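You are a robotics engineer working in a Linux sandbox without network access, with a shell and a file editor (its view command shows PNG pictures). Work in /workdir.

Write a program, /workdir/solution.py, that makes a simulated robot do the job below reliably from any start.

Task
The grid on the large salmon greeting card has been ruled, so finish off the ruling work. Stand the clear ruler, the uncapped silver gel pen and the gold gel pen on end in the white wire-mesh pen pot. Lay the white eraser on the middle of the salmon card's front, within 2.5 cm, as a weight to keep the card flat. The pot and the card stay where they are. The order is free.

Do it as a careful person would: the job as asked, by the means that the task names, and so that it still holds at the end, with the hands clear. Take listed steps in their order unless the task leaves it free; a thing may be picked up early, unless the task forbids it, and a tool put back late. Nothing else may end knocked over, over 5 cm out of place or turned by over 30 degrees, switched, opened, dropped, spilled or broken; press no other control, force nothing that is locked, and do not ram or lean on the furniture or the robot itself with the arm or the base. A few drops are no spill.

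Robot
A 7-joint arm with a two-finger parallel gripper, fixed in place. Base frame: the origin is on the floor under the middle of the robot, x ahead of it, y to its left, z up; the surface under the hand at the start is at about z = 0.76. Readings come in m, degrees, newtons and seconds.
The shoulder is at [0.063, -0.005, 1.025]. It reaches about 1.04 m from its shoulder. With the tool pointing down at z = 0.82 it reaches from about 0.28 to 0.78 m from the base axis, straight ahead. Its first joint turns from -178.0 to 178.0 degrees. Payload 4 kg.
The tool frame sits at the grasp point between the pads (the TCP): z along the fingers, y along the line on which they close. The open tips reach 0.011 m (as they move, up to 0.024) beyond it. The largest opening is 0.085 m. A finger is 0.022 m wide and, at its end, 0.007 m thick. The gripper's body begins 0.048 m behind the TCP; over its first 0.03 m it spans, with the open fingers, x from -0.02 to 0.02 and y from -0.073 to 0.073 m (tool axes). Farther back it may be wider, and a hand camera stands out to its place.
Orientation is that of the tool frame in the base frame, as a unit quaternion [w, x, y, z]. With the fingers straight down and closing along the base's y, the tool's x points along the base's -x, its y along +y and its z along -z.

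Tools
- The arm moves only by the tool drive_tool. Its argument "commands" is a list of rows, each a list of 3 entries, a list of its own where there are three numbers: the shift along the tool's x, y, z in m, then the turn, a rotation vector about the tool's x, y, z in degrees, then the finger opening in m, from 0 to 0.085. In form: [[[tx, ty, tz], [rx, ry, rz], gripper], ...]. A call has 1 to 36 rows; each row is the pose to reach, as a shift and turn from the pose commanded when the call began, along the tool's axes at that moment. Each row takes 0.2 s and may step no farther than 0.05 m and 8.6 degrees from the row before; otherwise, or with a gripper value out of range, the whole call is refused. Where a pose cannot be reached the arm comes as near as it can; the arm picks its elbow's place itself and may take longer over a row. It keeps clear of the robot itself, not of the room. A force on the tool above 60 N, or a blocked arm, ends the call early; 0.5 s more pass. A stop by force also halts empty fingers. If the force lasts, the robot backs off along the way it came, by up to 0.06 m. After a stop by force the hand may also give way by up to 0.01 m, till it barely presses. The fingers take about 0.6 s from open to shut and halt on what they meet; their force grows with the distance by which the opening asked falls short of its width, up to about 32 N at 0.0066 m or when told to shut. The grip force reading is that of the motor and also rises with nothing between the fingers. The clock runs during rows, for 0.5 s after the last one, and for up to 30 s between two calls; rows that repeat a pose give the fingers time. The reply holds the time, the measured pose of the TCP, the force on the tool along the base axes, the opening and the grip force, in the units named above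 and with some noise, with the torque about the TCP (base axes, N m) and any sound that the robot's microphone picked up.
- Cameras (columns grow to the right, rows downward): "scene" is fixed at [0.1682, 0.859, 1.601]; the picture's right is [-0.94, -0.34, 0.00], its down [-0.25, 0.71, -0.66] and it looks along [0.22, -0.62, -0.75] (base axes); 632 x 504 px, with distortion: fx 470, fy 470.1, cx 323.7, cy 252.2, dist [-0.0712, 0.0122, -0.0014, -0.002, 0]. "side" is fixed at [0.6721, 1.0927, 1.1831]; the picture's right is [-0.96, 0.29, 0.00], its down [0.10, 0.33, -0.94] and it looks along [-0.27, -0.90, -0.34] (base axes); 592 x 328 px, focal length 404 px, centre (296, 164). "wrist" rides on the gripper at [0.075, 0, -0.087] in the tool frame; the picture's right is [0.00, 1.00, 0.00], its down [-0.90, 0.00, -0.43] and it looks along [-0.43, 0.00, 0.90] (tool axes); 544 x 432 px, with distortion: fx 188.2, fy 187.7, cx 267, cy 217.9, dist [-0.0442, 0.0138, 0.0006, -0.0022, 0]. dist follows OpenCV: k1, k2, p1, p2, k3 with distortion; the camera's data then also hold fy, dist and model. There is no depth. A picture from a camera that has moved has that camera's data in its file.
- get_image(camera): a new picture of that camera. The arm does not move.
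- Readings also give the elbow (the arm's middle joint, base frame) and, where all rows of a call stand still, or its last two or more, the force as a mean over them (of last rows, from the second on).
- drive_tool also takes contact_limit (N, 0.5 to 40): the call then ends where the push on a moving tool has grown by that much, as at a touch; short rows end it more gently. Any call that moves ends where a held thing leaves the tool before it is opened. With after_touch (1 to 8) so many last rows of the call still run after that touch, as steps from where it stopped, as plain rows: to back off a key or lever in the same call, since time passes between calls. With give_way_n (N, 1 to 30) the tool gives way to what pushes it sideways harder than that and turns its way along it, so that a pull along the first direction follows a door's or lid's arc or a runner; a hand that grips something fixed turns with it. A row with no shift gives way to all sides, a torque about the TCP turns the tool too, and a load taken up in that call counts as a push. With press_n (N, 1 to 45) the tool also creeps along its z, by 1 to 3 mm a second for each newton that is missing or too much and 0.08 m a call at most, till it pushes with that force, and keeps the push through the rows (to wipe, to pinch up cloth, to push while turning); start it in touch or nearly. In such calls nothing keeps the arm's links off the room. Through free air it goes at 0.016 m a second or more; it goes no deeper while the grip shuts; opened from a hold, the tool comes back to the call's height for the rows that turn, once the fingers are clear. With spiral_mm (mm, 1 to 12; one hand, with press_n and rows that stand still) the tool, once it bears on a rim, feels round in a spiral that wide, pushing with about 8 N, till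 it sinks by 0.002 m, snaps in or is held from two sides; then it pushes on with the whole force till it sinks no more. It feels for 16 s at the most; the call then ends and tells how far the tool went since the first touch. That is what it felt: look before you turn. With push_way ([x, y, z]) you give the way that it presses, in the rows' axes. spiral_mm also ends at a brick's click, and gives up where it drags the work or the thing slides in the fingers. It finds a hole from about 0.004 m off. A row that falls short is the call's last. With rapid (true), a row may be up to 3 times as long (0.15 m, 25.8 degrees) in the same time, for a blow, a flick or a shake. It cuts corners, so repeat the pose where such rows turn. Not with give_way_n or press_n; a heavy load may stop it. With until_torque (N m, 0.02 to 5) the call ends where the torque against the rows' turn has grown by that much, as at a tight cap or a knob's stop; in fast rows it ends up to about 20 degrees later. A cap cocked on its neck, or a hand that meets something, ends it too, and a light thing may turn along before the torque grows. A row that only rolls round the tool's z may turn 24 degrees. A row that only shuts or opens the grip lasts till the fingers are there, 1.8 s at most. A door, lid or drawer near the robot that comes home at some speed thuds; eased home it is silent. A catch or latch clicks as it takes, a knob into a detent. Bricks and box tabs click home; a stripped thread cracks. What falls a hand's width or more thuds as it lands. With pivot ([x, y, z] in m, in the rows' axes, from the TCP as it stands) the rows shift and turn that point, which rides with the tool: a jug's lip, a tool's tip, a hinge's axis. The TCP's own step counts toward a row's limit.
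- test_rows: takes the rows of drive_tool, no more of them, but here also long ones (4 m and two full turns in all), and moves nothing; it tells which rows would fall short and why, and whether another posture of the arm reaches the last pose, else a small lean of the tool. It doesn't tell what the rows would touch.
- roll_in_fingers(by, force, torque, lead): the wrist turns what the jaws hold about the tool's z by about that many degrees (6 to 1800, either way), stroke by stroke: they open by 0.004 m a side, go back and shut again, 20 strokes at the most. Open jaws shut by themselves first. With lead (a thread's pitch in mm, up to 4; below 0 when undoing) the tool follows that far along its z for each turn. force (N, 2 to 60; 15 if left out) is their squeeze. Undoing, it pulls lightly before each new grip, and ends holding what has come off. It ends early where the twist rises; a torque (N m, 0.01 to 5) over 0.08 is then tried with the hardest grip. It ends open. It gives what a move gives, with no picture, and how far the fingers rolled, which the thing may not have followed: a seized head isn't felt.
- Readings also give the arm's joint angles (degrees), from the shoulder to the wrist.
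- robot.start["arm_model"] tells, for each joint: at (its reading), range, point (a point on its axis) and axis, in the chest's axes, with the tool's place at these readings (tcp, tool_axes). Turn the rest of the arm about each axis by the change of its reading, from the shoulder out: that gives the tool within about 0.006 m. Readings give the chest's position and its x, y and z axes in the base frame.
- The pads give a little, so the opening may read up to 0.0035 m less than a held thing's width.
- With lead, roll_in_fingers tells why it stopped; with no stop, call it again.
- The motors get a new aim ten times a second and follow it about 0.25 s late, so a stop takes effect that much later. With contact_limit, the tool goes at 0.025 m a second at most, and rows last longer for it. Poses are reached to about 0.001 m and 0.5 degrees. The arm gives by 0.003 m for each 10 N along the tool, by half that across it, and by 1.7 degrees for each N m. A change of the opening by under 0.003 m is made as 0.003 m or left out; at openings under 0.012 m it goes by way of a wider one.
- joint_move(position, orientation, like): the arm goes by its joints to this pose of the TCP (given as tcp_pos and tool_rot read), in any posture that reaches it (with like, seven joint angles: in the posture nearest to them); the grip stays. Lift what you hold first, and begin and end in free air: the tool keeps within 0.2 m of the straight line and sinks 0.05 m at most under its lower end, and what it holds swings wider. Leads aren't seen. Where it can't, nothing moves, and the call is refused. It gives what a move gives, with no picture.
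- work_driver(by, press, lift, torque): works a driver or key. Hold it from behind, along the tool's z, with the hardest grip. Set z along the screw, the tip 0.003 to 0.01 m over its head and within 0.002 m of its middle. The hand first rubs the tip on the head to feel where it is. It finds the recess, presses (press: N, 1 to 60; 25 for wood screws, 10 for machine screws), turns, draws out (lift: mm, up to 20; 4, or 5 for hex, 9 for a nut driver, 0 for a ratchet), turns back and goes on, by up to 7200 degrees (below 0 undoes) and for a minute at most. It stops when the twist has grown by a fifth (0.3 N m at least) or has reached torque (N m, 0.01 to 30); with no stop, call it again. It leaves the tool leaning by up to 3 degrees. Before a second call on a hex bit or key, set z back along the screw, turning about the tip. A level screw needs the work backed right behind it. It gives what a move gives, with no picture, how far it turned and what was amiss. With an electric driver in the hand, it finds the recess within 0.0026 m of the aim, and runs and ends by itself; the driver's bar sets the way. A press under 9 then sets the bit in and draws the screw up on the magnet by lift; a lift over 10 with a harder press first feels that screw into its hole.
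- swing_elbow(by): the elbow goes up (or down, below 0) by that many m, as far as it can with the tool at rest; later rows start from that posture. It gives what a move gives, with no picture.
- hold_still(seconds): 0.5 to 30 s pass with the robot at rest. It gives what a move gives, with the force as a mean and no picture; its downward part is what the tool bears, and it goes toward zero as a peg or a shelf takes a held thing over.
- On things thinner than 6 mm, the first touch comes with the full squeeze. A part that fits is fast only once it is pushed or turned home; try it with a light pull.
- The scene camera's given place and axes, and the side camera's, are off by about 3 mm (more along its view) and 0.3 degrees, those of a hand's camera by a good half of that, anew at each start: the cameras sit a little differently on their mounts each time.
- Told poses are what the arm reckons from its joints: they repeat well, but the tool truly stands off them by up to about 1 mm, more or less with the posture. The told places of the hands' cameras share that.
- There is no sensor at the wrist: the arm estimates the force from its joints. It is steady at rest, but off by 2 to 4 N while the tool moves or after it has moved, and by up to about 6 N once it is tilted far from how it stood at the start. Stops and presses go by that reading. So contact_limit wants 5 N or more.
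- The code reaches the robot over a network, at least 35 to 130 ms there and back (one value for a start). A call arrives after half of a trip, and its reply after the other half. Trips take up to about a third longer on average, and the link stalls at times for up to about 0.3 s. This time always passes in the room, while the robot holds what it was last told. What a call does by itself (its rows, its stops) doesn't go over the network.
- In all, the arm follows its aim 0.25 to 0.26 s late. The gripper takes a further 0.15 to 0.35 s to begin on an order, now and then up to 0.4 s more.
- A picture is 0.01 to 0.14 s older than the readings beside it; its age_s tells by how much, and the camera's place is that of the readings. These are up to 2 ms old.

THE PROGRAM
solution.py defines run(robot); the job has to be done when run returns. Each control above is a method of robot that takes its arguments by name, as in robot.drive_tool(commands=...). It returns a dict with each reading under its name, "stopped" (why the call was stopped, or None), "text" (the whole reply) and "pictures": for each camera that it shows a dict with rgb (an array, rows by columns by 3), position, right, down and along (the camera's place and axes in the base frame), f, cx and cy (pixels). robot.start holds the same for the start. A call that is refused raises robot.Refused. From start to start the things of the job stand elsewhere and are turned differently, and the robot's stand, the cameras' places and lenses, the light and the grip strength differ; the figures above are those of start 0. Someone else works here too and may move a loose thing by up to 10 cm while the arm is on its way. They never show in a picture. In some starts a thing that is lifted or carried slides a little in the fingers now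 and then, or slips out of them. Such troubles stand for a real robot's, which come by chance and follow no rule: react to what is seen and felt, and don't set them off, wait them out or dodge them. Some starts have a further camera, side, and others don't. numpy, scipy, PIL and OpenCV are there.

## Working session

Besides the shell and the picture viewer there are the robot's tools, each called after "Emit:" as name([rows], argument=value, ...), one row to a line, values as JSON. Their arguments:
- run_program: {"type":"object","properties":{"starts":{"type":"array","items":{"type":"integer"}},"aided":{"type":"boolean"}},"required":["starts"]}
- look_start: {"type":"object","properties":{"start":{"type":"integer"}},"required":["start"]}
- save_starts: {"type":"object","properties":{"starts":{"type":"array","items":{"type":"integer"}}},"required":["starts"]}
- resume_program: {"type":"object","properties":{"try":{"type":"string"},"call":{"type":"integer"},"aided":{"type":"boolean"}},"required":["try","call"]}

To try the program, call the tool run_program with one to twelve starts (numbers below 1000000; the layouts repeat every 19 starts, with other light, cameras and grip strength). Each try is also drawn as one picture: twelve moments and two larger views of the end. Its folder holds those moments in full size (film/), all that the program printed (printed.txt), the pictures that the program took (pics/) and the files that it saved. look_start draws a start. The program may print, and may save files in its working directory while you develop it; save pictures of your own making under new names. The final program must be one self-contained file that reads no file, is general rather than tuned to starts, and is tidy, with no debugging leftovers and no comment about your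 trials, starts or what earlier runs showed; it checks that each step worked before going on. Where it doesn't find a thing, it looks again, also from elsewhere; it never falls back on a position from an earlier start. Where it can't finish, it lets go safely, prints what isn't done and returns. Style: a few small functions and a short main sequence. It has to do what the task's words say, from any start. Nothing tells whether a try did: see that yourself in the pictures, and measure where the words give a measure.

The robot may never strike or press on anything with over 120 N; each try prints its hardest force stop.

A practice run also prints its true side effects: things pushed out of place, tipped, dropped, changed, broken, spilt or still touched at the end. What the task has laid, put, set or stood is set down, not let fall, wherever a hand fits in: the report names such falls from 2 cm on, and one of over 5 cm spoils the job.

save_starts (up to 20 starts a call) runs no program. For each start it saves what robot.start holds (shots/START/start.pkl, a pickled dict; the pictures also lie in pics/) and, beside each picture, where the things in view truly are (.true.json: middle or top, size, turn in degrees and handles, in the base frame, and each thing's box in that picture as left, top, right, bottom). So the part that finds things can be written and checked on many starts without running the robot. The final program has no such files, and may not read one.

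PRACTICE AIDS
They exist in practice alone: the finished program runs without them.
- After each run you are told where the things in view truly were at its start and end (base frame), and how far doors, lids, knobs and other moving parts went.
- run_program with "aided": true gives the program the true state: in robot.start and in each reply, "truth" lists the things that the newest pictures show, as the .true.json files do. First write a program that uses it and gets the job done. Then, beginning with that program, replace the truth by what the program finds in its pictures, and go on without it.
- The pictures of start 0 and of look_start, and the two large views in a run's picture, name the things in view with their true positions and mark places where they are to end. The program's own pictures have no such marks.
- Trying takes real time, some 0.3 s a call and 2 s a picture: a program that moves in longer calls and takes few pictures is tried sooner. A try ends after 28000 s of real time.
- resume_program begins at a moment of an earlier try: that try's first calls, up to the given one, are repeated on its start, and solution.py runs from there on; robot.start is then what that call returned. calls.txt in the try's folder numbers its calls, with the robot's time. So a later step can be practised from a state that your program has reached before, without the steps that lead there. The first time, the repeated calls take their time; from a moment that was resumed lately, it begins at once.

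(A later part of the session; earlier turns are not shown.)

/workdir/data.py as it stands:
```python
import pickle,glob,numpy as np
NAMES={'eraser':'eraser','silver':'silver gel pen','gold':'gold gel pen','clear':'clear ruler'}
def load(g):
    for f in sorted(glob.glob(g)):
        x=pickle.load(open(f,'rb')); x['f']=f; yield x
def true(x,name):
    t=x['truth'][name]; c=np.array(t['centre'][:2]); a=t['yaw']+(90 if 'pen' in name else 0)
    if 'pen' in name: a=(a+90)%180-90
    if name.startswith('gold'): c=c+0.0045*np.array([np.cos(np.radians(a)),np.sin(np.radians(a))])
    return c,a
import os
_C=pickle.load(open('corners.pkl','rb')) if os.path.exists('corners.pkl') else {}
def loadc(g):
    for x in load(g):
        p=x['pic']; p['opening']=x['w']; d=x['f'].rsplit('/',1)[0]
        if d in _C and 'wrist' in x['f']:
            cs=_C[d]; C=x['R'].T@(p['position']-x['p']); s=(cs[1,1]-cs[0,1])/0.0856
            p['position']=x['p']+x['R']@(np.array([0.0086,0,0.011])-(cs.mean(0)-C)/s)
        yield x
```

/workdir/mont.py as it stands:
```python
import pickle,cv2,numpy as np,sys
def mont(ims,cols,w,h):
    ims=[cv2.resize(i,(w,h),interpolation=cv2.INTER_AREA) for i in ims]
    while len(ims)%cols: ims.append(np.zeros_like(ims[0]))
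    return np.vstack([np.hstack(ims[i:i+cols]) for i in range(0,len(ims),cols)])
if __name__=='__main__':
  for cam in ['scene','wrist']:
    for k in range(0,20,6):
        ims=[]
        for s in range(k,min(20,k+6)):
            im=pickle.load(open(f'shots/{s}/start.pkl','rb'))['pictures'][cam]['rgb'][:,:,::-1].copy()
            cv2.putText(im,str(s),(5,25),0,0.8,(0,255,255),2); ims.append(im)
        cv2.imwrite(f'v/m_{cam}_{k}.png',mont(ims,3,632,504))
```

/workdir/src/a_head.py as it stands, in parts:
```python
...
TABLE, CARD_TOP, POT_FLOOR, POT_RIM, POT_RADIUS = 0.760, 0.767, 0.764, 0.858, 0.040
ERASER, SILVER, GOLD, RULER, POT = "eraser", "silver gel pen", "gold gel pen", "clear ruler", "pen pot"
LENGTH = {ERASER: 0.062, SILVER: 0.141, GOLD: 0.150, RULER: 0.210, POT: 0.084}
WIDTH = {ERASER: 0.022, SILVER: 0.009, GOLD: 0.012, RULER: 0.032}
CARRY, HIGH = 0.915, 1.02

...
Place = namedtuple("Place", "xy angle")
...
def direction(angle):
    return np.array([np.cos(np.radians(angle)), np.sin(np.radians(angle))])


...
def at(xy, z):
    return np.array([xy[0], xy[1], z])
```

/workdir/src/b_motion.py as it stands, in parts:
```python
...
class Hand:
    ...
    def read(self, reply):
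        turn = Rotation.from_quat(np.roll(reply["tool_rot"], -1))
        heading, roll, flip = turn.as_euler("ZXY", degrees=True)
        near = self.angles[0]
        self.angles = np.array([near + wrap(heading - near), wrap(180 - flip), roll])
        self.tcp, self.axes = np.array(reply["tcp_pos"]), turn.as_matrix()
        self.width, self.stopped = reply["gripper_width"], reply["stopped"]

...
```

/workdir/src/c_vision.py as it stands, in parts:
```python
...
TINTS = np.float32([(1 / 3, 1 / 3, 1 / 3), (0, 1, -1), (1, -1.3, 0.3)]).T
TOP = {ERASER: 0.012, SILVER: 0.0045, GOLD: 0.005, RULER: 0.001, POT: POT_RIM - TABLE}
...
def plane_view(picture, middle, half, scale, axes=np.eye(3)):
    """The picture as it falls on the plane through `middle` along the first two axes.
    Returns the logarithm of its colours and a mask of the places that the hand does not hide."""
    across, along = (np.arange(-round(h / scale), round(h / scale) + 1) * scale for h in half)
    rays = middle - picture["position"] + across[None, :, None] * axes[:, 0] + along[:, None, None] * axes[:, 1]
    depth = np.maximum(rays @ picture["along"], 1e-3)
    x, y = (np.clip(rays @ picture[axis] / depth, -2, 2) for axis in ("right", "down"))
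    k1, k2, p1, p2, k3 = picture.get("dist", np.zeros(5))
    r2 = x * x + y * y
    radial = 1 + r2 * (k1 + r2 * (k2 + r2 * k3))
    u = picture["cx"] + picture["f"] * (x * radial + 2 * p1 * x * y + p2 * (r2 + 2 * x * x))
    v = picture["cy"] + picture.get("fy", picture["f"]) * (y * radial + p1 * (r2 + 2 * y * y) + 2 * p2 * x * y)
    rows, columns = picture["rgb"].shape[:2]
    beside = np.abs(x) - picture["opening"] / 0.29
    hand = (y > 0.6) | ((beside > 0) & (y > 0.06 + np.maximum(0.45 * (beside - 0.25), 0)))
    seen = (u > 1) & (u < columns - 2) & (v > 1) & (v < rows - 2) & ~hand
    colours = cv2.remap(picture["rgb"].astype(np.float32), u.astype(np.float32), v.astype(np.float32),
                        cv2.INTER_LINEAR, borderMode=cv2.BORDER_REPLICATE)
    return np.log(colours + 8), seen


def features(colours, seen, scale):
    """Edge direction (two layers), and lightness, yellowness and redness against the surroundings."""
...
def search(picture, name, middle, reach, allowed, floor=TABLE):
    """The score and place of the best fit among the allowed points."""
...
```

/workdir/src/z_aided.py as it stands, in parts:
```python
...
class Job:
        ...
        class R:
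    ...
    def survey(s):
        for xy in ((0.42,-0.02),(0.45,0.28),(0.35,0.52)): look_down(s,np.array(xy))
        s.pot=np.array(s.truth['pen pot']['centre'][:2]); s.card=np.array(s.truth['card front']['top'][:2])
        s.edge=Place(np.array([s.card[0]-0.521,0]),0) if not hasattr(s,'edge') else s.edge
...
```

View /workdir/v/a.png

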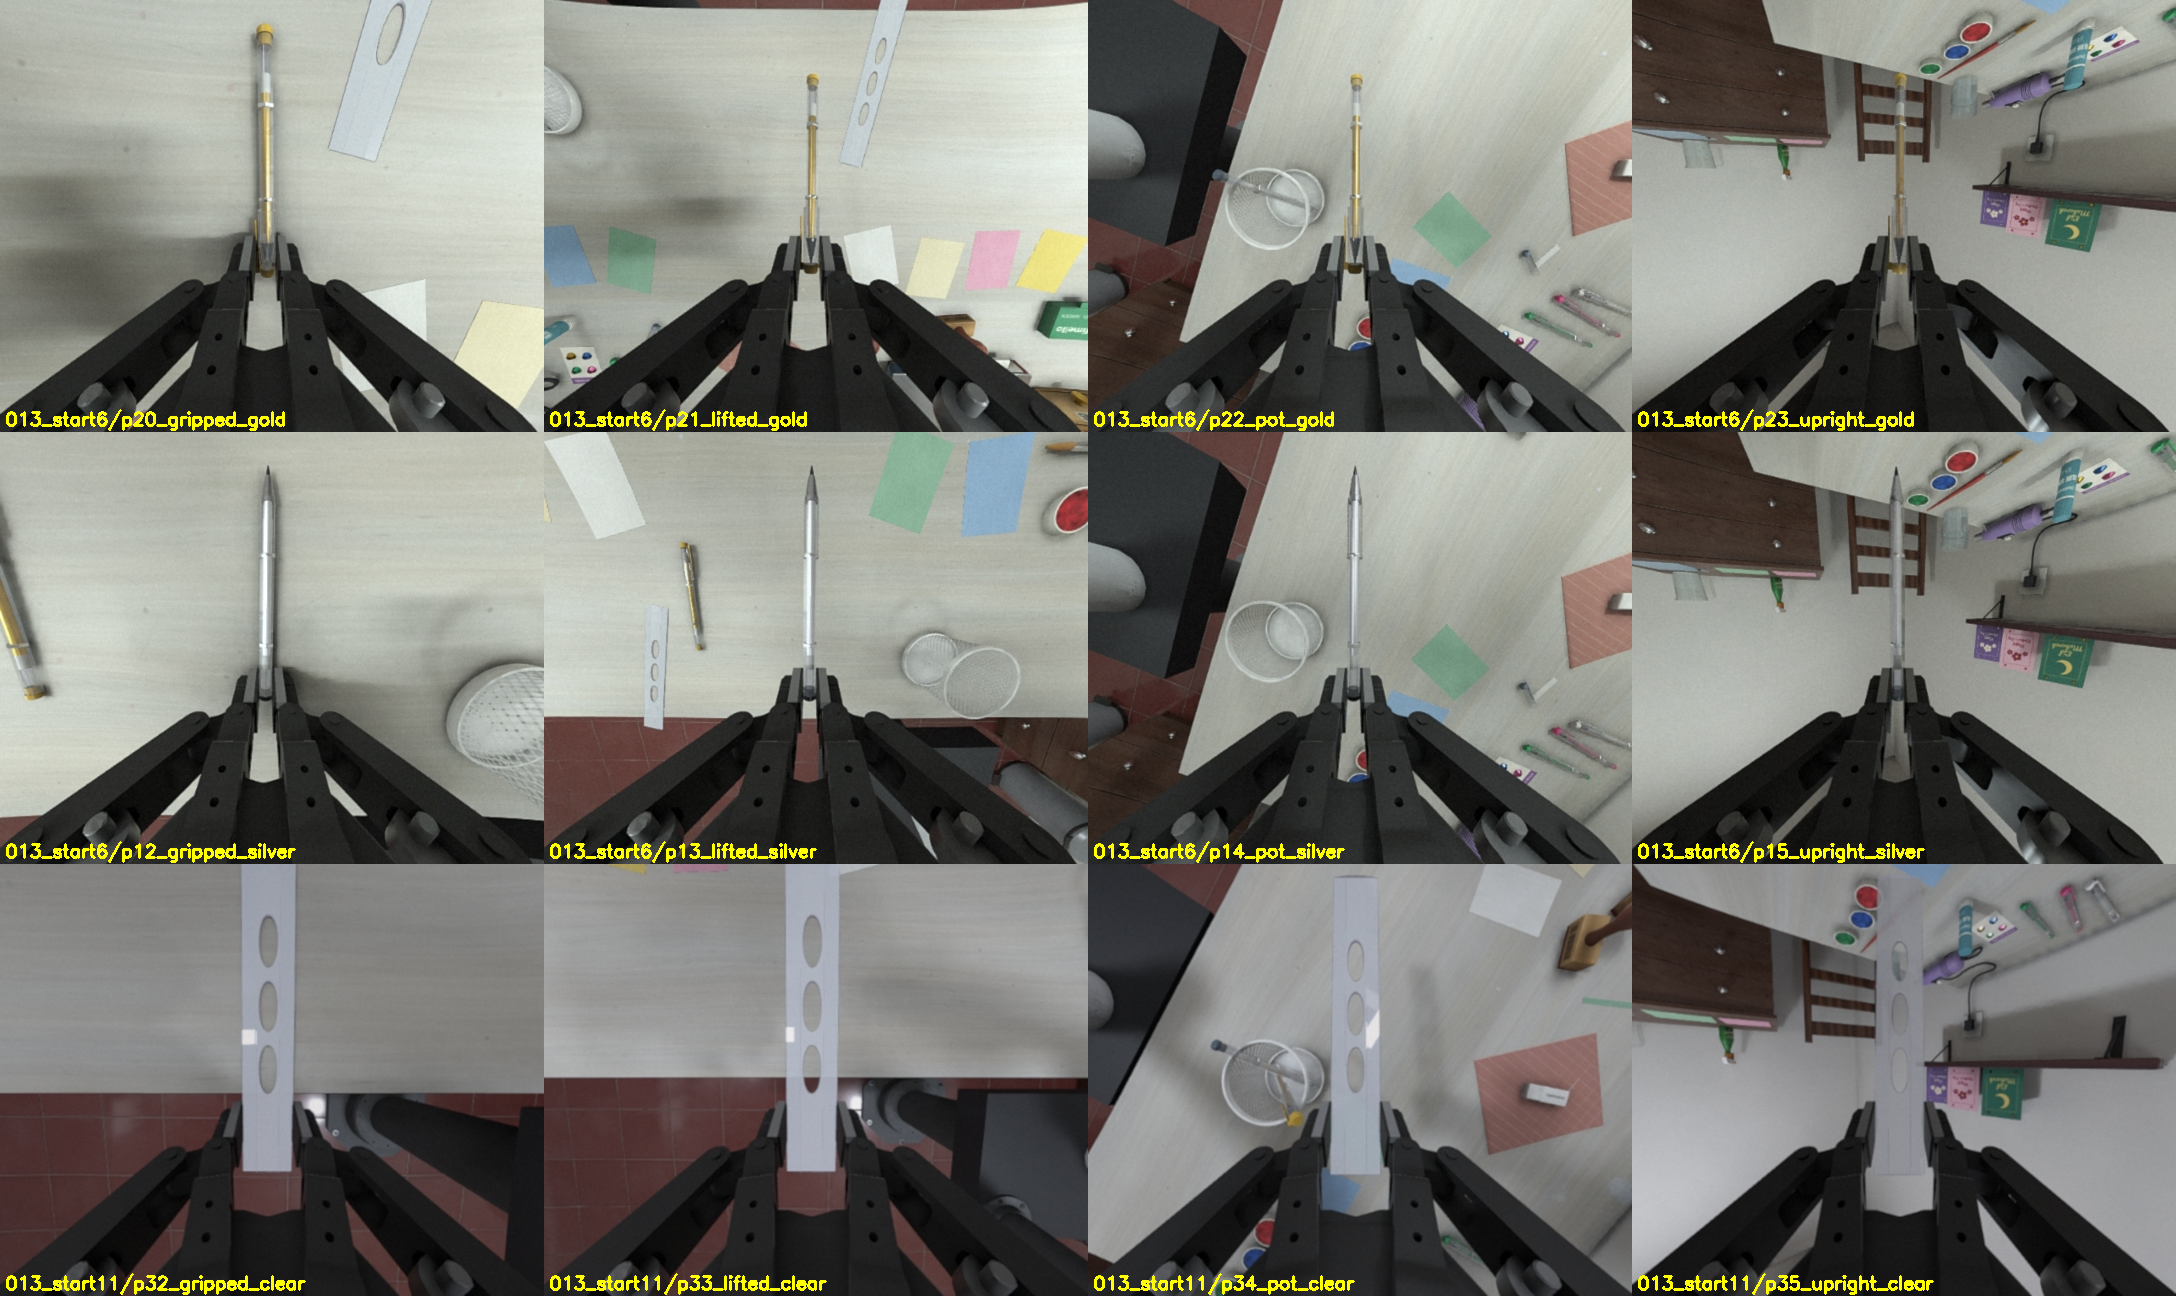

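```bash
cd /workdir && cat > t7.py <<'E'
import sys,time
exec(open('src/a_head.py').read()+open('src/b_motion.py').read()+open('src/c_vision.py').read())
from data import *
np.set_printoptions(suppress=True,precision=2,linewidth=200)
def strip(picture,name,pinch,tilt,first,last):
    axes=picture['tool']@Rotation.from_euler('Y',-tilt,degrees=True).as_matrix()
    middle=picture['tcp']+picture['tool']@pinch+axes[:,0]*(first+last)/2
    colours,seen=plane_view(picture,middle,((last-first)/2,HW[name]),0.001,axes)
    if MODE==0: return features(colours,seen,0.001)*np.float32(W)
    if MODE==1:
        b=cv2.GaussianBlur(colours,(0,0),0.8)@TINTS
        d=cv2.Sobel(b,-1,1,0,scale=1/8)/np.float32([0.03,0.02,0.04])
        return np.tanh(d)
    if MODE==2:
        b=cv2.GaussianBlur(colours,(0,0),0.8)@TINTS
        d=np.tanh(cv2.Sobel(b,-1,1,0,scale=1/8)/np.float32([0.03,0.02,0.04]))
        return np.dstack([d[...,:2],features(colours,seen,0.001)[...,:2]*W[0]])
def fit(ref,pic,name,pinch,tilt,length):
    t=strip(ref,name,pinch,tilt,0.012,length+0.004); S=[]
    tilts=np.arange(tilt-15,tilt+45)
    for a in tilts:
        v=strip(pic,name,pinch,a,0,length+0.016)
        n=t.shape[1]
        win=np.lib.stride_tricks.sliding_window_view(v,n,axis=1)
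        S.append(np.einsum('rscn,rnc->s',win,t)/np.sqrt((win**2).sum((0,2,3))*(t**2).sum()))
    S=np.array(S); i,j=np.unravel_index(S.argmax(),S.shape)
    far=S[np.abs(tilts-tilts[i])>5].max()
    return S[i,j],tilts[i],(j-12)*0.001,far
D=[]
for d in sorted(glob.glob('runs/01[123]_*')):
    ref=None
    for x in loadc(d+'/p*wrist*.pkl'):
        tag=x['f'][:-4].split('_'); k=tag[-1]; tag=tag[-2]
        if k not in('silver','gold','clear'): continue
        p=x['pic']; p['tool']=x['R']; p['tcp']=x['p']; n=NAMES[k]
        m=x['R'].T@(np.array(x['truth'][n]['centre'])-x['p'])
        if tag=='gripped':
            c,a=true(x,n); mid=x['R'].T@(at(c,TABLE+TOP[n])-x['p']); tilt=-x['angles'][1]; u=at([np.cos(np.radians(tilt)),0],np.sin(np.radians(tilt)))
            s=mid[0]/u[0]; pinch=mid-s*u; pinch[1]=0; ref=(p,pinch,tilt,s+LENGTH[n]/2,m)
        elif tag in('lifted','pot','upright','seated') and ref:
            v0=ref[4]-ref[1]; v=m-ref[1]
            D.append((x['f'][5:-4],n,p,ref,np.degrees(np.arctan2(v[2],v[0])-np.arctan2(v0[2],v0[0])),np.hypot(v[0],v[2])-np.hypot(v0[0],v0[2])))
for MODE,W,hw,hr in [(0,(1,1,1,1,1),0.004,0.019),(0,(1,1,0.5,0.5,0.),0.006,0.009),(1,None,0.003,0.008),(2,(1,),0.005,0.019),(2,(1,),0.004,0.009)]:
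    HW={SILVER:hw,GOLD:hw,RULER:hr}; print('MODE',MODE,W,hw,hr); R={}
    for f,n,p,ref,dt,ds in D:
        s,t,sl,far=fit(ref[0],p,n,*ref[1:4]); R.setdefault(n,[]).append((s,t-ref[2]-dt,(sl-ds)*1000,s-far))
        if abs(t-ref[2]-dt)>3.5 or abs(dt)>3: print('   ',f,'%.2f est %.0f %.0f true %.1f %.1f margin %.2f'%(s,t-ref[2],sl*1000,dt,ds*1000,s-far))
    for n,r in R.items(): r=np.array(r); print(' ',n,len(r),'min',r.min(0),'mean',r.mean(0),'std',r.std(0))
E
python t7.py
```

```text
MODE 0 (1, 1, 1, 1, 1) 0.004 0.019
    011_start0/p29_wrist_lifted_silver 0.74 est 12 12 true -0.7 0.2 margin 0.02
    011_start0/p30_wrist_pot_silver 0.45 est -9 -7 true -0.6 0.5 margin 0.01
    011_start0/p31_wrist_upright_silver 0.42 est 14 12 true 0.4 0.5 margin 0.03
    011_start0/p33_wrist_seated_silver 0.24 est 7 4 true -0.3 0.8 margin 0.00
    011_start0/p38_wrist_lifted_gold 0.90 est 5 7 true -0.6 0.1 margin 0.01
    011_start0/p39_wrist_pot_gold 0.58 est 7 12 true -0.6 0.7 margin 0.02
    011_start0/p40_wrist_upright_gold 0.63 est 7 12 true -0.5 0.3 margin 0.05
    012_start1/p15_wrist_pot_silver 0.53 est -14 1 true 0.6 0.3 margin 0.02
    012_start1/p16_wrist_upright_silver 0.48 est 6 8 true -0.2 -0.1 margin 0.02
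    012_start1/p18_wrist_seated_silver 0.39 est 7 12 true -0.1 -0.6 margin 0.04
    012_start1/p24_wrist_pot_gold 0.68 est 8 12 true -0.1 -0.3 margin 0.00
    012_start2/p16_wrist_upright_silver 0.40 est 44 12 true 1.1 -0.7 margin 0.06
    012_start2/p18_wrist_seated_silver 0.34 est 44 4 true 0.6 -0.8 margin 0.03
    012_start3/p15_wrist_pot_silver 0.67 est 9 12 true -0.4 0.4 margin 0.01
    012_start3/p18_wrist_seated_silver 0.40 est 37 12 true -1.0 -0.4 margin 0.00
    012_start3/p24_wrist_pot_gold 0.58 est 7 11 true -0.3 -0.4 margin 0.04
    012_start4/p14_wrist_lifted_silver 0.86 est 38 2 true -0.5 0.1 margin 0.04
    012_start4/p15_wrist_pot_silver 0.73 est 33 11 true 0.2 -0.4 margin 0.01
    012_start4/p16_wrist_upright_silver 0.78 est 38 3 true -0.1 0.1 margin 0.02
    012_start4/p18_wrist_seated_silver 0.43 est 12 7 true -0.6 0.2 margin 0.01
    012_start4/p24_wrist_pot_gold 0.60 est 8 12 true -0.4 -0.7 margin 0.03
    012_start4/p25_wrist_upright_gold 0.59 est 37 4 true -0.5 -0.3 margin 0.03
    012_start4/p27_wrist_seated_gold 0.44 est 36 -1 true -1.1 -0.9 margin 0.04
    012_start7/p14_wrist_lifted_silver 0.71 est 8 12 true -0.8 -0.0 margin 0.01
    012_start7/p15_wrist_pot_silver 0.69 est 7 12 true -0.7 0.7 margin 0.04
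    012_start9/p24_wrist_pot_silver 0.30 est -9 -10 true -0.7 0.5 margin 0.00
    012_start9/p25_wrist_upright_silver 0.23 est 44 7 true -0.3 0.0 margin 0.03
    012_start9/p27_wrist_seated_silver 0.15 est 8 12 true -0.6 0.0 margin 0.02
    012_start9/p48_wrist_pot_clear 0.57 est 6 1 true 3.8 0.4 margin 0.02
    012_start9/p49_wrist_upright_clear 0.40 est 10 1 true 4.4 -0.6 margin 0.02
    012_start9/p51_wrist_seated_clear 0.44 est 8 2 true 4.8 -0.4 margin 0.03
    013_start10/p17_wrist_upright_silver 0.39 est 8 12 true 0.1 0.3 margin 0.03
    013_start10/p18_wrist_seated_silver 0.47 est 40 4 true 0.7 -0.6 margin 0.03
    013_start10/p26_wrist_seated_gold 0.30 est 6 12 true -1.0 -1.4 margin 0.04
    013_start11/p14_wrist_pot_silver 0.63 est -7 -8 true 0.5 -0.9 margin 0.00
    013_start11/p15_wrist_upright_silver 0.39 est 11 8 true -0.1 -0.7 margin 0.02
    013_start11/p16_wrist_seated_silver 0.36 est 12 12 true -0.6 -0.1 margin 0.05
    013_start11/p34_wrist_pot_clear 0.71 est 8 -1 true 9.6 0.5 margin 0.07
    013_start11/p35_wrist_upright_clear 0.49 est 12 2 true 10.2 0.8 margin 0.08
    013_start11/p36_wrist_seated_clear 0.26 est 15 2 true 9.8 0.4 margin 0.03
    013_start12/p14_wrist_pot_silver 0.64 est 36 1 true 0.3 0.7 margin 0.01
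    013_start12/p15_wrist_upright_silver 0.79 est 35 0 true 0.7 0.1 margin 0.01
    013_start12/p16_wrist_seated_silver 0.20 est -15 -8 true 0.6 0.1 margin 0.05
    013_start17/p15_wrist_upright_silver 0.50 est 4 7 true -0.0 -0.1 margin 0.03
    013_start17/p16_wrist_seated_silver 0.25 est 7 12 true -1.7 0.2 margin 0.02
    013_start5/p13_wrist_lifted_silver 0.85 est 9 12 true -0.0 0.6 margin 0.00
    013_start5/p14_wrist_pot_silver 0.47 est -15 -12 true 1.9 0.2 margin 0.01
    013_start5/p15_wrist_upright_silver 0.57 est -1 0 true 3.0 0.4 margin 0.02
    013_start5/p16_wrist_seated_silver 0.38 est 7 12 true 2.5 -0.7 margin 0.03
    013_start5/p21_wrist_lifted_gold 0.72 est 7 11 true -1.0 0.1 margin 0.00
    013_start5/p22_wrist_pot_gold 0.43 est 8 12 true -0.8 -0.6 margin 0.04
    013_start5/p23_wrist_upright_gold 0.56 est 7 12 true -0.5 -0.7 margin 0.04
    013_start5/p24_wrist_seated_gold 0.21 est 41 -5 true -0.3 -1.4 margin 0.01
    013_start6/p14_wrist_pot_silver 0.59 est 40 12 true -0.6 1.2 margin 0.02
    013_start6/p15_wrist_upright_silver 0.63 est 7 8 true -0.3 0.8 margin 0.02
    013_start6/p16_wrist_seated_silver 0.33 est 15 12 true -0.4 1.2 margin 0.02
    013_start6/p21_wrist_lifted_gold 0.53 est 19 2 true 20.9 1.9 margin 0.07
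    013_start6/p22_wrist_pot_gold 0.71 est 19 2 true 21.5 1.9 margin 0.08
    013_start6/p23_wrist_upright_gold 0.45 est 18 1 true 20.6 1.2 margin 0.06
    013_start6/p24_wrist_seated_gold 0.39 est 16 -1 true 20.2 1.3 margin 0.04
    013_start8/p14_wrist_pot_silver 0.73 est 18 12 true -0.5 0.3 margin 0.02
    013_start8/p15_wrist_upright_silver 0.74 est 41 11 true -0.1 -0.4 margin 0.07
    013_start8/p16_wrist_seated_silver 0.42 est 6 12 true -1.1 -1.0 margin 0.01
    013_start8/p22_wrist_pot_gold 0.55 est 30 12 true -0.5 -0.7 margin 0.00
    013_start8/p24_wrist_seated_gold 0.23 est 6 12 true -0.4 -0.8 margin 0.00
  silver gel pen 56 min [  0.15 -16.91 -12.16   0.  ] mean [ 0.57 10.69  4.65  0.02] std [ 0.21 16.48  6.62  0.02]
  gold gel pen 56 min [ 0.21 -4.16 -3.62  0.  ] mean [0.59 3.93 2.6  0.04] std [0.17 9.7  4.99 0.02]
  clear ruler 52 min [ 0.26 -1.57 -2.34  0.  ] mean [ 0.66  0.69 -0.04  0.1 ] std [0.17 1.34 0.98 0.05]
MODE 0 (1, 1, 0.5, 0.5, 0.0) 0.006 0.009
    011_start0/p30_wrist_pot_silver 0.41 est 44 -9 true -0.6 0.5 margin 0.00
    011_start0/p31_wrist_upright_silver 0.51 est 13 12 true 0.4 0.5 margin 0.03
    011_start0/p33_wrist_seated_silver 0.28 est 37 7 true -0.3 0.8 margin 0.01
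    011_start0/p40_wrist_upright_gold 0.66 est 25 1 true -0.5 0.3 margin 0.01
    011_start0/p42_wrist_seated_gold 0.27 est 44 -3 true -1.0 -0.7 margin 0.01
    012_start1/p15_wrist_pot_silver 0.54 est 16 -2 true 0.6 0.3 margin 0.00
    012_start1/p16_wrist_upright_silver 0.42 est 8 11 true -0.2 -0.1 margin 0.02
    012_start1/p18_wrist_seated_silver 0.38 est 7 12 true -0.1 -0.6 margin 0.01
    012_start2/p15_wrist_pot_silver 0.57 est 17 12 true 0.2 0.6 margin 0.03
    012_start2/p16_wrist_upright_silver 0.37 est 44 12 true 1.1 -0.7 margin 0.05
    012_start2/p18_wrist_seated_silver 0.31 est 42 12 true 0.6 -0.8 margin 0.01
    012_start3/p15_wrist_pot_silver 0.53 est 39 12 true -0.4 0.4 margin 0.00
    012_start3/p16_wrist_upright_silver 0.55 est 8 12 true -0.2 0.0 margin 0.02
    012_start3/p18_wrist_seated_silver 0.32 est 40 12 true -1.0 -0.4 margin 0.05
    012_start3/p25_wrist_upright_gold 0.55 est 26 1 true -0.3 -0.4 margin 0.01
    012_start3/p27_wrist_seated_gold 0.38 est 42 2 true -0.5 -1.4 margin 0.01
    012_start4/p14_wrist_lifted_silver 0.80 est 38 2 true -0.5 0.1 margin 0.04
    012_start4/p15_wrist_pot_silver 0.65 est 33 11 true 0.2 -0.4 margin 0.01
    012_start4/p16_wrist_upright_silver 0.66 est 41 12 true -0.1 0.1 margin 0.02
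    012_start4/p18_wrist_seated_silver 0.30 est 42 12 true -0.6 0.2 margin 0.01
    012_start4/p25_wrist_upright_gold 0.51 est 37 4 true -0.5 -0.3 margin 0.01
    012_start4/p27_wrist_seated_gold 0.30 est 5 0 true -1.1 -0.9 margin 0.00
    012_start7/p16_wrist_upright_silver 0.47 est 41 9 true -0.6 1.2 margin 0.03
    012_start7/p18_wrist_seated_silver 0.26 est 43 12 true -0.5 0.2 margin 0.01
    012_start9/p18_wrist_seated_gold 0.33 est 43 -8 true 0.7 -1.6 margin 0.02
    012_start9/p24_wrist_pot_silver 0.42 est 38 12 true -0.7 0.5 margin 0.00
    012_start9/p25_wrist_upright_silver 0.42 est 44 11 true -0.3 0.0 margin 0.02
    012_start9/p27_wrist_seated_silver 0.25 est 41 8 true -0.6 0.0 margin 0.04
    012_start9/p48_wrist_pot_clear 0.47 est 4 0 true 3.8 0.4 margin 0.04
    012_start9/p49_wrist_upright_clear 0.31 est 44 -7 true 4.4 -0.6 margin 0.00
    012_start9/p51_wrist_seated_clear 0.38 est 4 0 true 4.8 -0.4 margin 0.02
    013_start10/p18_wrist_seated_silver 0.38 est 43 5 true 0.7 -0.6 margin 0.03
    013_start11/p14_wrist_pot_silver 0.59 est 43 -12 true 0.5 -0.9 margin 0.01
    013_start11/p15_wrist_upright_silver 0.43 est 44 11 true -0.1 -0.7 margin 0.04
    013_start11/p16_wrist_seated_silver 0.27 est 43 -12 true -0.6 -0.1 margin 0.01
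    013_start11/p34_wrist_pot_clear 0.71 est 10 0 true 9.6 0.5 margin 0.09
    013_start11/p35_wrist_upright_clear 0.63 est 10 0 true 10.2 0.8 margin 0.11
    013_start11/p36_wrist_seated_clear 0.35 est 36 12 true 9.8 0.4 margin 0.02
    013_start12/p13_wrist_lifted_silver 0.82 est 36 1 true 0.1 0.5 margin 0.01
    013_start12/p14_wrist_pot_silver 0.58 est 40 12 true 0.3 0.7 margin 0.00
    013_start12/p15_wrist_upright_silver 0.76 est 44 3 true 0.7 0.1 margin 0.01
    013_start12/p16_wrist_seated_silver 0.16 est -11 -12 true 0.6 0.1 margin 0.00
    013_start12/p24_wrist_seated_gold 0.34 est 44 -6 true -0.2 0.6 margin 0.01
    013_start17/p15_wrist_upright_silver 0.59 est 35 12 true -0.0 -0.1 margin 0.00
    013_start17/p16_wrist_seated_silver 0.34 est 44 -10 true -1.7 0.2 margin 0.02
    013_start5/p14_wrist_pot_silver 0.47 est 10 -2 true 1.9 0.2 margin 0.01
    013_start5/p15_wrist_upright_silver 0.43 est 6 9 true 3.0 0.4 margin 0.00
    013_start5/p16_wrist_seated_silver 0.19 est 43 -12 true 2.5 -0.7 margin 0.01
    013_start6/p15_wrist_upright_silver 0.58 est 44 9 true -0.3 0.8 margin 0.02
    013_start6/p16_wrist_seated_silver 0.27 est 43 12 true -0.4 1.2 margin 0.00
    013_start6/p21_wrist_lifted_gold 0.53 est 19 2 true 20.9 1.9 margin 0.04
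    013_start6/p22_wrist_pot_gold 0.66 est 19 2 true 21.5 1.9 margin 0.07
    013_start6/p23_wrist_upright_gold 0.42 est 17 -1 true 20.6 1.2 margin 0.06
    013_start6/p24_wrist_seated_gold 0.32 est 15 -2 true 20.2 1.3 margin 0.00
    013_start8/p14_wrist_pot_silver 0.67 est 25 12 true -0.5 0.3 margin 0.01
    013_start8/p15_wrist_upright_silver 0.69 est 41 4 true -0.1 -0.4 margin 0.07
    013_start8/p16_wrist_seated_silver 0.38 est 20 12 true -1.1 -1.0 margin 0.01
    013_start8/p24_wrist_seated_gold 0.27 est 44 2 true -0.4 -0.8 margin 0.02
  silver gel pen 56 min [  0.16 -11.61 -12.08   0.  ] mean [ 0.52 22.78  4.25  0.02] std [ 0.18 19.29  7.4   0.02]
  gold gel pen 56 min [ 0.18 -5.16 -6.61  0.  ] mean [0.54 5.55 0.03 0.04] std [ 0.17 13.81  1.84  0.03]
  clear ruler 52 min [ 0.31 -0.96 -6.43  0.  ] mean [ 0.63  1.49 -0.08  0.09] std [0.15 6.43 2.06 0.04]
MODE 1 None 0.003 0.008
    011_start0/p31_wrist_upright_silver 0.37 est 33 -4 true 0.4 0.5 margin 0.03
    011_start0/p33_wrist_seated_silver 0.21 est 44 0 true -0.3 0.8 margin 0.03
    012_start1/p16_wrist_upright_silver 0.33 est 39 -10 true -0.2 -0.1 margin 0.01
    012_start1/p18_wrist_seated_silver 0.35 est -6 -3 true -0.1 -0.6 margin 0.08
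    012_start2/p16_wrist_upright_silver 0.32 est 38 6 true 1.1 -0.7 margin 0.04
    012_start2/p18_wrist_seated_silver 0.27 est -5 -4 true 0.6 -0.8 margin 0.00
    012_start3/p18_wrist_seated_silver 0.31 est 12 12 true -1.0 -0.4 margin 0.01
    012_start3/p27_wrist_seated_gold 0.28 est 25 -2 true -0.5 -1.4 margin 0.04
    012_start4/p18_wrist_seated_silver 0.38 est 11 7 true -0.6 0.2 margin 0.08
    012_start9/p27_wrist_seated_silver 0.23 est 7 -1 true -0.6 0.0 margin 0.03
    012_start9/p48_wrist_pot_clear 0.39 est 4 0 true 3.8 0.4 margin 0.14
    012_start9/p49_wrist_upright_clear 0.27 est 4 0 true 4.4 -0.6 margin 0.09
    012_start9/p51_wrist_seated_clear 0.30 est 33 9 true 4.8 -0.4 margin 0.01
    013_start10/p17_wrist_upright_silver 0.50 est -6 -5 true 0.1 0.3 margin 0.02
    013_start10/p18_wrist_seated_silver 0.42 est 7 10 true 0.7 -0.6 margin 0.09
    013_start11/p14_wrist_pot_silver 0.52 est -3 -4 true 0.5 -0.9 margin 0.10
    013_start11/p15_wrist_upright_silver 0.45 est 36 -3 true -0.1 -0.7 margin 0.05
    013_start11/p16_wrist_seated_silver 0.40 est 40 -3 true -0.6 -0.1 margin 0.03
    013_start11/p34_wrist_pot_clear 0.63 est 9 0 true 9.6 0.5 margin 0.32
    013_start11/p35_wrist_upright_clear 0.45 est 9 0 true 10.2 0.8 margin 0.12
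    013_start11/p36_wrist_seated_clear 0.20 est 29 10 true 9.8 0.4 margin 0.02
    013_start12/p16_wrist_seated_silver 0.22 est 16 1 true 0.6 0.1 margin 0.02
    013_start5/p15_wrist_upright_silver 0.46 est 0 0 true 3.0 0.4 margin 0.06
    013_start5/p16_wrist_seated_silver 0.31 est 19 -1 true 2.5 -0.7 margin 0.09
    013_start6/p16_wrist_seated_silver 0.25 est 5 11 true -0.4 1.2 margin 0.02
    013_start6/p21_wrist_lifted_gold 0.66 est 19 2 true 20.9 1.9 margin 0.28
    013_start6/p22_wrist_pot_gold 0.66 est 19 2 true 21.5 1.9 margin 0.27
    013_start6/p23_wrist_upright_gold 0.47 est 19 2 true 20.6 1.2 margin 0.20
    013_start6/p24_wrist_seated_gold 0.30 est 16 -2 true 20.2 1.3 margin 0.05
    013_start8/p15_wrist_upright_silver 0.43 est -7 -5 true -0.1 -0.4 margin 0.00
    013_start8/p35_wrist_upright_clear 0.29 est 7 1 true 2.8 1.6 margin 0.04
  silver gel pen 56 min [ 0.21 -6.93 -9.9   0.  ] mean [ 0.52  4.84 -0.16  0.12] std [ 0.19 12.49  3.63  0.11]
  gold gel pen 56 min [ 0.23 -4.16 -3.27  0.01] mean [0.61 0.43 0.1  0.25] std [0.19 3.52 0.92 0.13]
  clear ruler 52 min [ 0.2  -1.83 -1.73  0.01] mean [0.52 1.13 0.23 0.2 ] std [0.16 4.66 2.05 0.1 ]
MODE 2 (1,) 0.005 0.019
    011_start0/p30_wrist_pot_silver 0.37 est 42 8 true -0.6 0.5 margin 0.04
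    011_start0/p31_wrist_upright_silver 0.41 est 14 12 true 0.4 0.5 margin 0.01
    011_start0/p33_wrist_seated_silver 0.20 est 12 12 true -0.3 0.8 margin 0.01
    012_start1/p18_wrist_seated_silver 0.28 est -7 -4 true -0.1 -0.6 margin 0.03
    012_start2/p16_wrist_upright_silver 0.29 est 39 9 true 1.1 -0.7 margin 0.03
    012_start2/p18_wrist_seated_silver 0.25 est 5 9 true 0.6 -0.8 margin 0.00
    012_start3/p16_wrist_upright_silver 0.42 est 4 5 true -0.2 0.0 margin 0.04
    012_start3/p18_wrist_seated_silver 0.21 est 33 -1 true -1.0 -0.4 margin 0.01
    012_start3/p27_wrist_seated_gold 0.24 est 25 -2 true -0.5 -1.4 margin 0.01
    012_start4/p15_wrist_pot_silver 0.46 est 27 0 true 0.2 -0.4 margin 0.01
    012_start4/p16_wrist_upright_silver 0.49 est 38 2 true -0.1 0.1 margin 0.04
    012_start4/p18_wrist_seated_silver 0.20 est 11 7 true -0.6 0.2 margin 0.01
    012_start7/p16_wrist_upright_silver 0.44 est 15 5 true -0.6 1.2 margin 0.06
    012_start9/p24_wrist_pot_silver 0.38 est 25 0 true -0.7 0.5 margin 0.03
    012_start9/p25_wrist_upright_silver 0.42 est 26 3 true -0.3 0.0 margin 0.03
    012_start9/p27_wrist_seated_silver 0.25 est 44 0 true -0.6 0.0 margin 0.01
    012_start9/p48_wrist_pot_clear 0.41 est 5 1 true 3.8 0.4 margin 0.04
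    012_start9/p49_wrist_upright_clear 0.28 est 10 2 true 4.4 -0.6 margin 0.02
    012_start9/p51_wrist_seated_clear 0.31 est 11 6 true 4.8 -0.4 margin 0.02
    013_start10/p17_wrist_upright_silver 0.36 est -6 -5 true 0.1 0.3 margin 0.00
    013_start10/p18_wrist_seated_silver 0.28 est 40 -2 true 0.7 -0.6 margin 0.00
    013_start11/p14_wrist_pot_silver 0.47 est -4 -5 true 0.5 -0.9 margin 0.03
    013_start11/p15_wrist_upright_silver 0.38 est 44 -2 true -0.1 -0.7 margin 0.01
    013_start11/p16_wrist_seated_silver 0.30 est 40 -3 true -0.6 -0.1 margin 0.03
    013_start11/p34_wrist_pot_clear 0.63 est 9 0 true 9.6 0.5 margin 0.11
    013_start11/p35_wrist_upright_clear 0.42 est 11 1 true 10.2 0.8 margin 0.05
    013_start11/p36_wrist_seated_clear 0.19 est 44 -12 true 9.8 0.4 margin 0.00
    013_start12/p14_wrist_pot_silver 0.48 est 34 0 true 0.3 0.7 margin 0.01
    013_start12/p15_wrist_upright_silver 0.53 est 35 0 true 0.7 0.1 margin 0.02
    013_start12/p16_wrist_seated_silver 0.15 est 39 -7 true 0.6 0.1 margin 0.01
    013_start17/p15_wrist_upright_silver 0.41 est 36 3 true -0.0 -0.1 margin 0.01
    013_start5/p15_wrist_upright_silver 0.41 est -7 -6 true 3.0 0.4 margin 0.02
    013_start6/p15_wrist_upright_silver 0.38 est 30 0 true -0.3 0.8 margin 0.00
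    013_start6/p16_wrist_seated_silver 0.19 est 36 -2 true -0.4 1.2 margin 0.01
    013_start6/p21_wrist_lifted_gold 0.61 est 19 2 true 20.9 1.9 margin 0.22
    013_start6/p22_wrist_pot_gold 0.65 est 19 2 true 21.5 1.9 margin 0.25
    013_start6/p23_wrist_upright_gold 0.42 est 19 2 true 20.6 1.2 margin 0.10
    013_start6/p24_wrist_seated_gold 0.32 est 16 -1 true 20.2 1.3 margin 0.07
    013_start8/p15_wrist_upright_silver 0.48 est 38 2 true -0.1 -0.4 margin 0.05
    013_start8/p16_wrist_seated_silver 0.30 est 6 11 true -1.1 -1.0 margin 0.04
  silver gel pen 56 min [  0.15 -10.03  -7.08   0.  ] mean [ 0.46 12.43  1.18  0.06] std [ 0.18 17.03  4.31  0.06]
  gold gel pen 56 min [ 0.22 -4.16 -2.27  0.01] mean [0.55 0.43 0.14 0.18] std [0.18 3.53 0.88 0.1 ]
  clear ruler 52 min [  0.19  -2.83 -12.39   0.  ] mean [ 0.54  1.11 -0.27  0.11] std [0.18 4.82 2.2  0.06]
MODE 2 (1,) 0.004 0.009
    011_start0/p30_wrist_pot_silver 0.39 est 44 8 true -0.6 0.5 margin 0.04
    011_start0/p31_wrist_upright_silver 0.46 est 13 12 true 0.4 0.5 margin 0.02
    011_start0/p33_wrist_seated_silver 0.19 est 44 1 true -0.3 0.8 margin 0.02
    012_start1/p18_wrist_seated_silver 0.28 est -7 -4 true -0.1 -0.6 margin 0.05
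    012_start2/p16_wrist_upright_silver 0.35 est 38 6 true 1.1 -0.7 margin 0.05
    012_start2/p18_wrist_seated_silver 0.25 est 5 9 true 0.6 -0.8 margin 0.00
    012_start3/p18_wrist_seated_silver 0.23 est 43 6 true -1.0 -0.4 margin 0.00
    012_start3/p27_wrist_seated_gold 0.27 est 25 -2 true -0.5 -1.4 margin 0.02
    012_start4/p16_wrist_upright_silver 0.54 est 37 1 true -0.1 0.1 margin 0.02
    012_start4/p18_wrist_seated_silver 0.27 est 11 7 true -0.6 0.2 margin 0.02
    012_start7/p16_wrist_upright_silver 0.50 est 15 4 true -0.6 1.2 margin 0.02
    012_start7/p18_wrist_seated_silver 0.20 est 3 7 true -0.5 0.2 margin 0.01
    012_start9/p24_wrist_pot_silver 0.45 est 25 1 true -0.7 0.5 margin 0.04
    012_start9/p25_wrist_upright_silver 0.46 est 27 3 true -0.3 0.0 margin 0.01
    012_start9/p27_wrist_seated_silver 0.28 est 40 3 true -0.6 0.0 margin 0.05
    012_start9/p48_wrist_pot_clear 0.42 est 4 0 true 3.8 0.4 margin 0.08
    012_start9/p49_wrist_upright_clear 0.27 est 4 0 true 4.4 -0.6 margin 0.05
    012_start9/p51_wrist_seated_clear 0.33 est 4 0 true 4.8 -0.4 margin 0.03
    013_start10/p17_wrist_upright_silver 0.42 est -6 -5 true 0.1 0.3 margin 0.03
    013_start10/p18_wrist_seated_silver 0.33 est 7 10 true 0.7 -0.6 margin 0.00
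    013_start11/p14_wrist_pot_silver 0.51 est -4 -5 true 0.5 -0.9 margin 0.02
    013_start11/p15_wrist_upright_silver 0.39 est 44 -2 true -0.1 -0.7 margin 0.00
    013_start11/p34_wrist_pot_clear 0.68 est 9 0 true 9.6 0.5 margin 0.17
    013_start11/p35_wrist_upright_clear 0.58 est 9 0 true 10.2 0.8 margin 0.13
    013_start11/p36_wrist_seated_clear 0.27 est 36 12 true 9.8 0.4 margin 0.01
    013_start12/p15_wrist_upright_silver 0.56 est 35 0 true 0.7 0.1 margin 0.01
    013_start12/p16_wrist_seated_silver 0.13 est -15 -12 true 0.6 0.1 margin 0.00
    013_start17/p15_wrist_upright_silver 0.44 est -4 -3 true -0.0 -0.1 margin 0.02
    013_start5/p15_wrist_upright_silver 0.44 est 0 0 true 3.0 0.4 margin 0.02
    013_start5/p16_wrist_seated_silver 0.21 est 6 9 true 2.5 -0.7 margin 0.02
    013_start6/p16_wrist_seated_silver 0.20 est 42 0 true -0.4 1.2 margin 0.00
    013_start6/p21_wrist_lifted_gold 0.62 est 19 2 true 20.9 1.9 margin 0.23
    013_start6/p22_wrist_pot_gold 0.66 est 19 2 true 21.5 1.9 margin 0.25
    013_start6/p23_wrist_upright_gold 0.46 est 19 2 true 20.6 1.2 margin 0.15
    013_start6/p24_wrist_seated_gold 0.31 est 15 -2 true 20.2 1.3 margin 0.04
    013_start8/p15_wrist_upright_silver 0.53 est 38 2 true -0.1 -0.4 margin 0.03
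    013_start8/p16_wrist_seated_silver 0.31 est 6 11 true -1.1 -1.0 margin 0.04
  silver gel pen 56 min [  0.13 -15.61 -12.08   0.  ] mean [0.5  8.66 1.06 0.07] std [ 0.19 16.32  4.32  0.07]
  gold gel pen 56 min [ 0.26 -5.16 -3.27  0.02] mean [0.59 0.37 0.08 0.21] std [0.19 3.56 0.94 0.11]
  clear ruler 52 min [ 0.27 -2.01 -2.23  0.01] mean [0.58 0.55 0.02 0.14] std [0.16 3.63 1.86 0.06]
```

```bash
cd /workdir && python - <<'E'
s=open('t7.py').read()
open('held.py','w').write(s[:s.index('for MODE,W,hw')])
E
cat > t8.py <<'E'
exec(open('held.py').read())
from mont import mont
ims=[]
for f,n,p,ref,dt,ds in D:
    if n!=SILVER: continue
    def st(p):
        axes=p['tool']@Rotation.from_euler('Y',-ref[2],degrees=True).as_matrix()
        c,_=plane_view(p,p['tcp']+p['tool']@ref[1]+axes[:,0]*0.07,(0.075,0.012),0.0004,axes)
        im=np.exp(c)-8; return np.clip(im*150/np.percentile(im,70),0,255).astype(np.uint8)[:,:,::-1]
    if 'lifted' in f: ims.append(st(ref[0]))
    else: ims.append(st(p))
cv2.imwrite('v/a.png',mont(ims,4,377,61))
E
python t8.py
```

```text
(no output)
```

View /workdir/v/a.png

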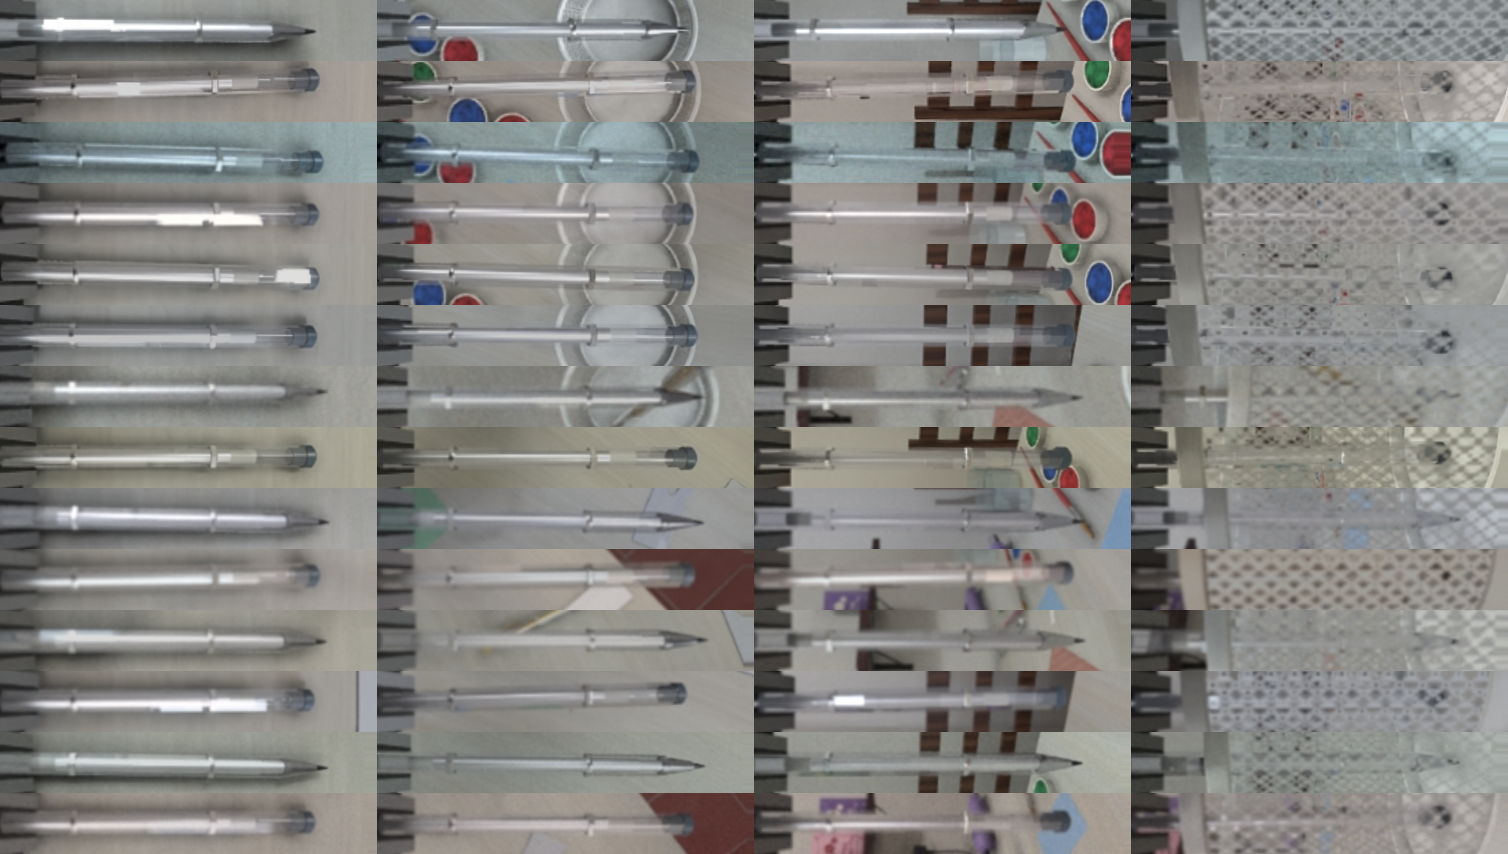

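```bash
cd /workdir && cat >> src/c_vision.py <<'E'
def card_fit(picture, middle, reach):
    """How fully a salmon square of the card's size shows, and its place."""
    scale = 0.002
    colours, seen = plane_view(picture, at(middle, CARD_TOP), (reach, reach), scale)
    light = colours.mean(axis=2)
    table = np.median(colours[light >= np.median(light)], axis=0)
    red, green, blue = np.moveaxis(cv2.GaussianBlur(colours, (0, 0), 1) - table, 2, 0)
    salmon = seen & (red - green > 0.18) & (green - blue > -0.03) & (red > -0.5)
    salmon = cv2.morphologyEx(np.uint8(salmon), cv2.MORPH_OPEN, np.ones((5, 5)))
    fits = [(0, None)]
    for outline in cv2.findContours(salmon, cv2.RETR_EXTERNAL, cv2.CHAIN_APPROX_SIMPLE)[0]:
        centre, sides, angle = cv2.minAreaRect(outline)
        if np.abs(np.array(sides) * scale - CARD_SIDE).max() < 0.012:
            xy = middle + (np.array(centre) - len(salmon) // 2) * scale
            fits.append((cv2.contourArea(outline) / np.prod(sides), Place(xy, angle)))
    return best_fit(fits)


def edge_fit(picture, middle):
    """How clearly the table's near edge shows, and a point on it with the inward direction."""
    fits = []
    for angle in range(-10, 11):
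        axes = Rotation.from_euler("Z", angle, degrees=True).as_matrix()
        colours, seen = plane_view(picture, at(middle, TABLE), (0.2, 0.12), 0.001, axes)
        green = colours[..., 1]
        step = (np.tanh(green[:, 4:] - green[:, :-4]) * seen[:, 4:] * seen[:, :-4]).mean(axis=0)
        fits.append((step.max(), Place(middle + (step.argmax() + 2 - 200) * 0.001 * direction(angle), angle)))
    return best_fit(fits)


def best_fit(fits):
    return max(fits, key=lambda fit: fit[0], default=(0, None))


E
sed -i 's/^CARRY, HIGH/CARD_SIDE = 0.15\nCARRY, HIGH/' src/a_head.py
cat > t9.py <<'E'
import sys,time
exec(open('src/a_head.py').read()+open('src/b_motion.py').read()+open('src/c_vision.py').read())
from data import *
np.set_printoptions(suppress=True,precision=2,linewidth=200)
for d in sorted(glob.glob('runs/01[123]_*')):
    print(d[5:],end=' ')
    for g in ('p0[123]*view','*card_*','*check_*'):
      for x in loadc(d+'/'+g+'.pkl'):
        p=x['pic']; t=x['truth'].get('card front')
        s,pl=card_fit(p,p['position'][:2],0.45 if 'view' in g else 0.25)
        if pl and t: print('%.2f'%s,((pl.xy-t['top'][:2])*1000).round(),end=' ')
        else: print('%.2f'%s,'-',end=' ')
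      print('|',end=' ')
    for x in loadc(d+'/p0[23]*view.pkl'):
        s,pl=edge_fit(x['pic'],np.array([0.25,0.48])); print('%.2f %.3f %d'%(s,pl.xy[0],pl.angle),end='  ')
    for x in loadc(d+'/*check_*.pkl'):
        c=np.array(x['truth']['card front']['top'][:2]); s,pl=search(x['pic'],ERASER,c,0.07,lambda q:np.ones(len(q),bool),CARD_TOP); print('E %.2f'%s,((pl.xy-true(x,ERASER)[0])*1000).round(),end='')
    print()
print(t)
E
python t9.py
```

```text
011_start0 | 0.00 - | 0.00 - | E 0.53 [-1.  1.]
012_start1 | 0.00 - | 0.00 - | E 0.56 [-1.  0.]
012_start2 | 0.00 - | 0.00 - | E 0.55 [-2. -1.]
012_start3 | 0.00 - | 0.00 - | E 0.57 [-1.  0.]
012_start4 | 0.00 - | 0.00 - | E 0.57 [0. 0.]
012_start7 | 0.00 - | 0.00 - | E 0.59 [-1.  2.]
012_start9 | 0.00 - | 0.00 - | E 0.56 [-1.  1.]
013_start10 0.00 - 0.00 - 0.00 - | 0.00 - | 0.00 - | 0.55 0.190 0  0.68 0.190 0  E 0.58 [0. 0.]
013_start11 0.72 [-12. -14.] 0.00 - 0.00 - | 0.00 - | 0.00 - | 0.46 0.189 0  0.58 0.188 0  E 0.57 [-1.  0.]
013_start12 0.00 - 0.00 - 0.00 - | 0.00 - | 0.00 - | 0.43 0.189 0  0.57 0.188 0  E 0.56 [-1. -3.]
013_start17 0.00 - 0.00 - 0.00 - | 0.00 - | 0.00 - | 0.47 0.239 0  0.53 0.239 0  E 0.56 [-3. -1.]
013_start5 0.00 - 0.00 - 0.00 - | 0.00 - | 0.00 - | 0.48 0.191 0  0.61 0.190 0  E 0.56 [-1.  0.]
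013_start6 0.00 - 0.00 - 0.00 - | 0.00 - | 0.00 - | 0.46 0.242 0  0.55 0.241 0  E 0.57 [-3. -4.]
013_start8 0.00 - 0.00 - 0.00 - | 0.00 - | 0.00 - | 0.42 0.239 0  0.52 0.239 0  E 0.55 [0. 0.]
{'name': 'card front', 'top': [0.772, 0.35, 0.761], 'size': [0.11, 0.11], 'yaw': -90.0}
```

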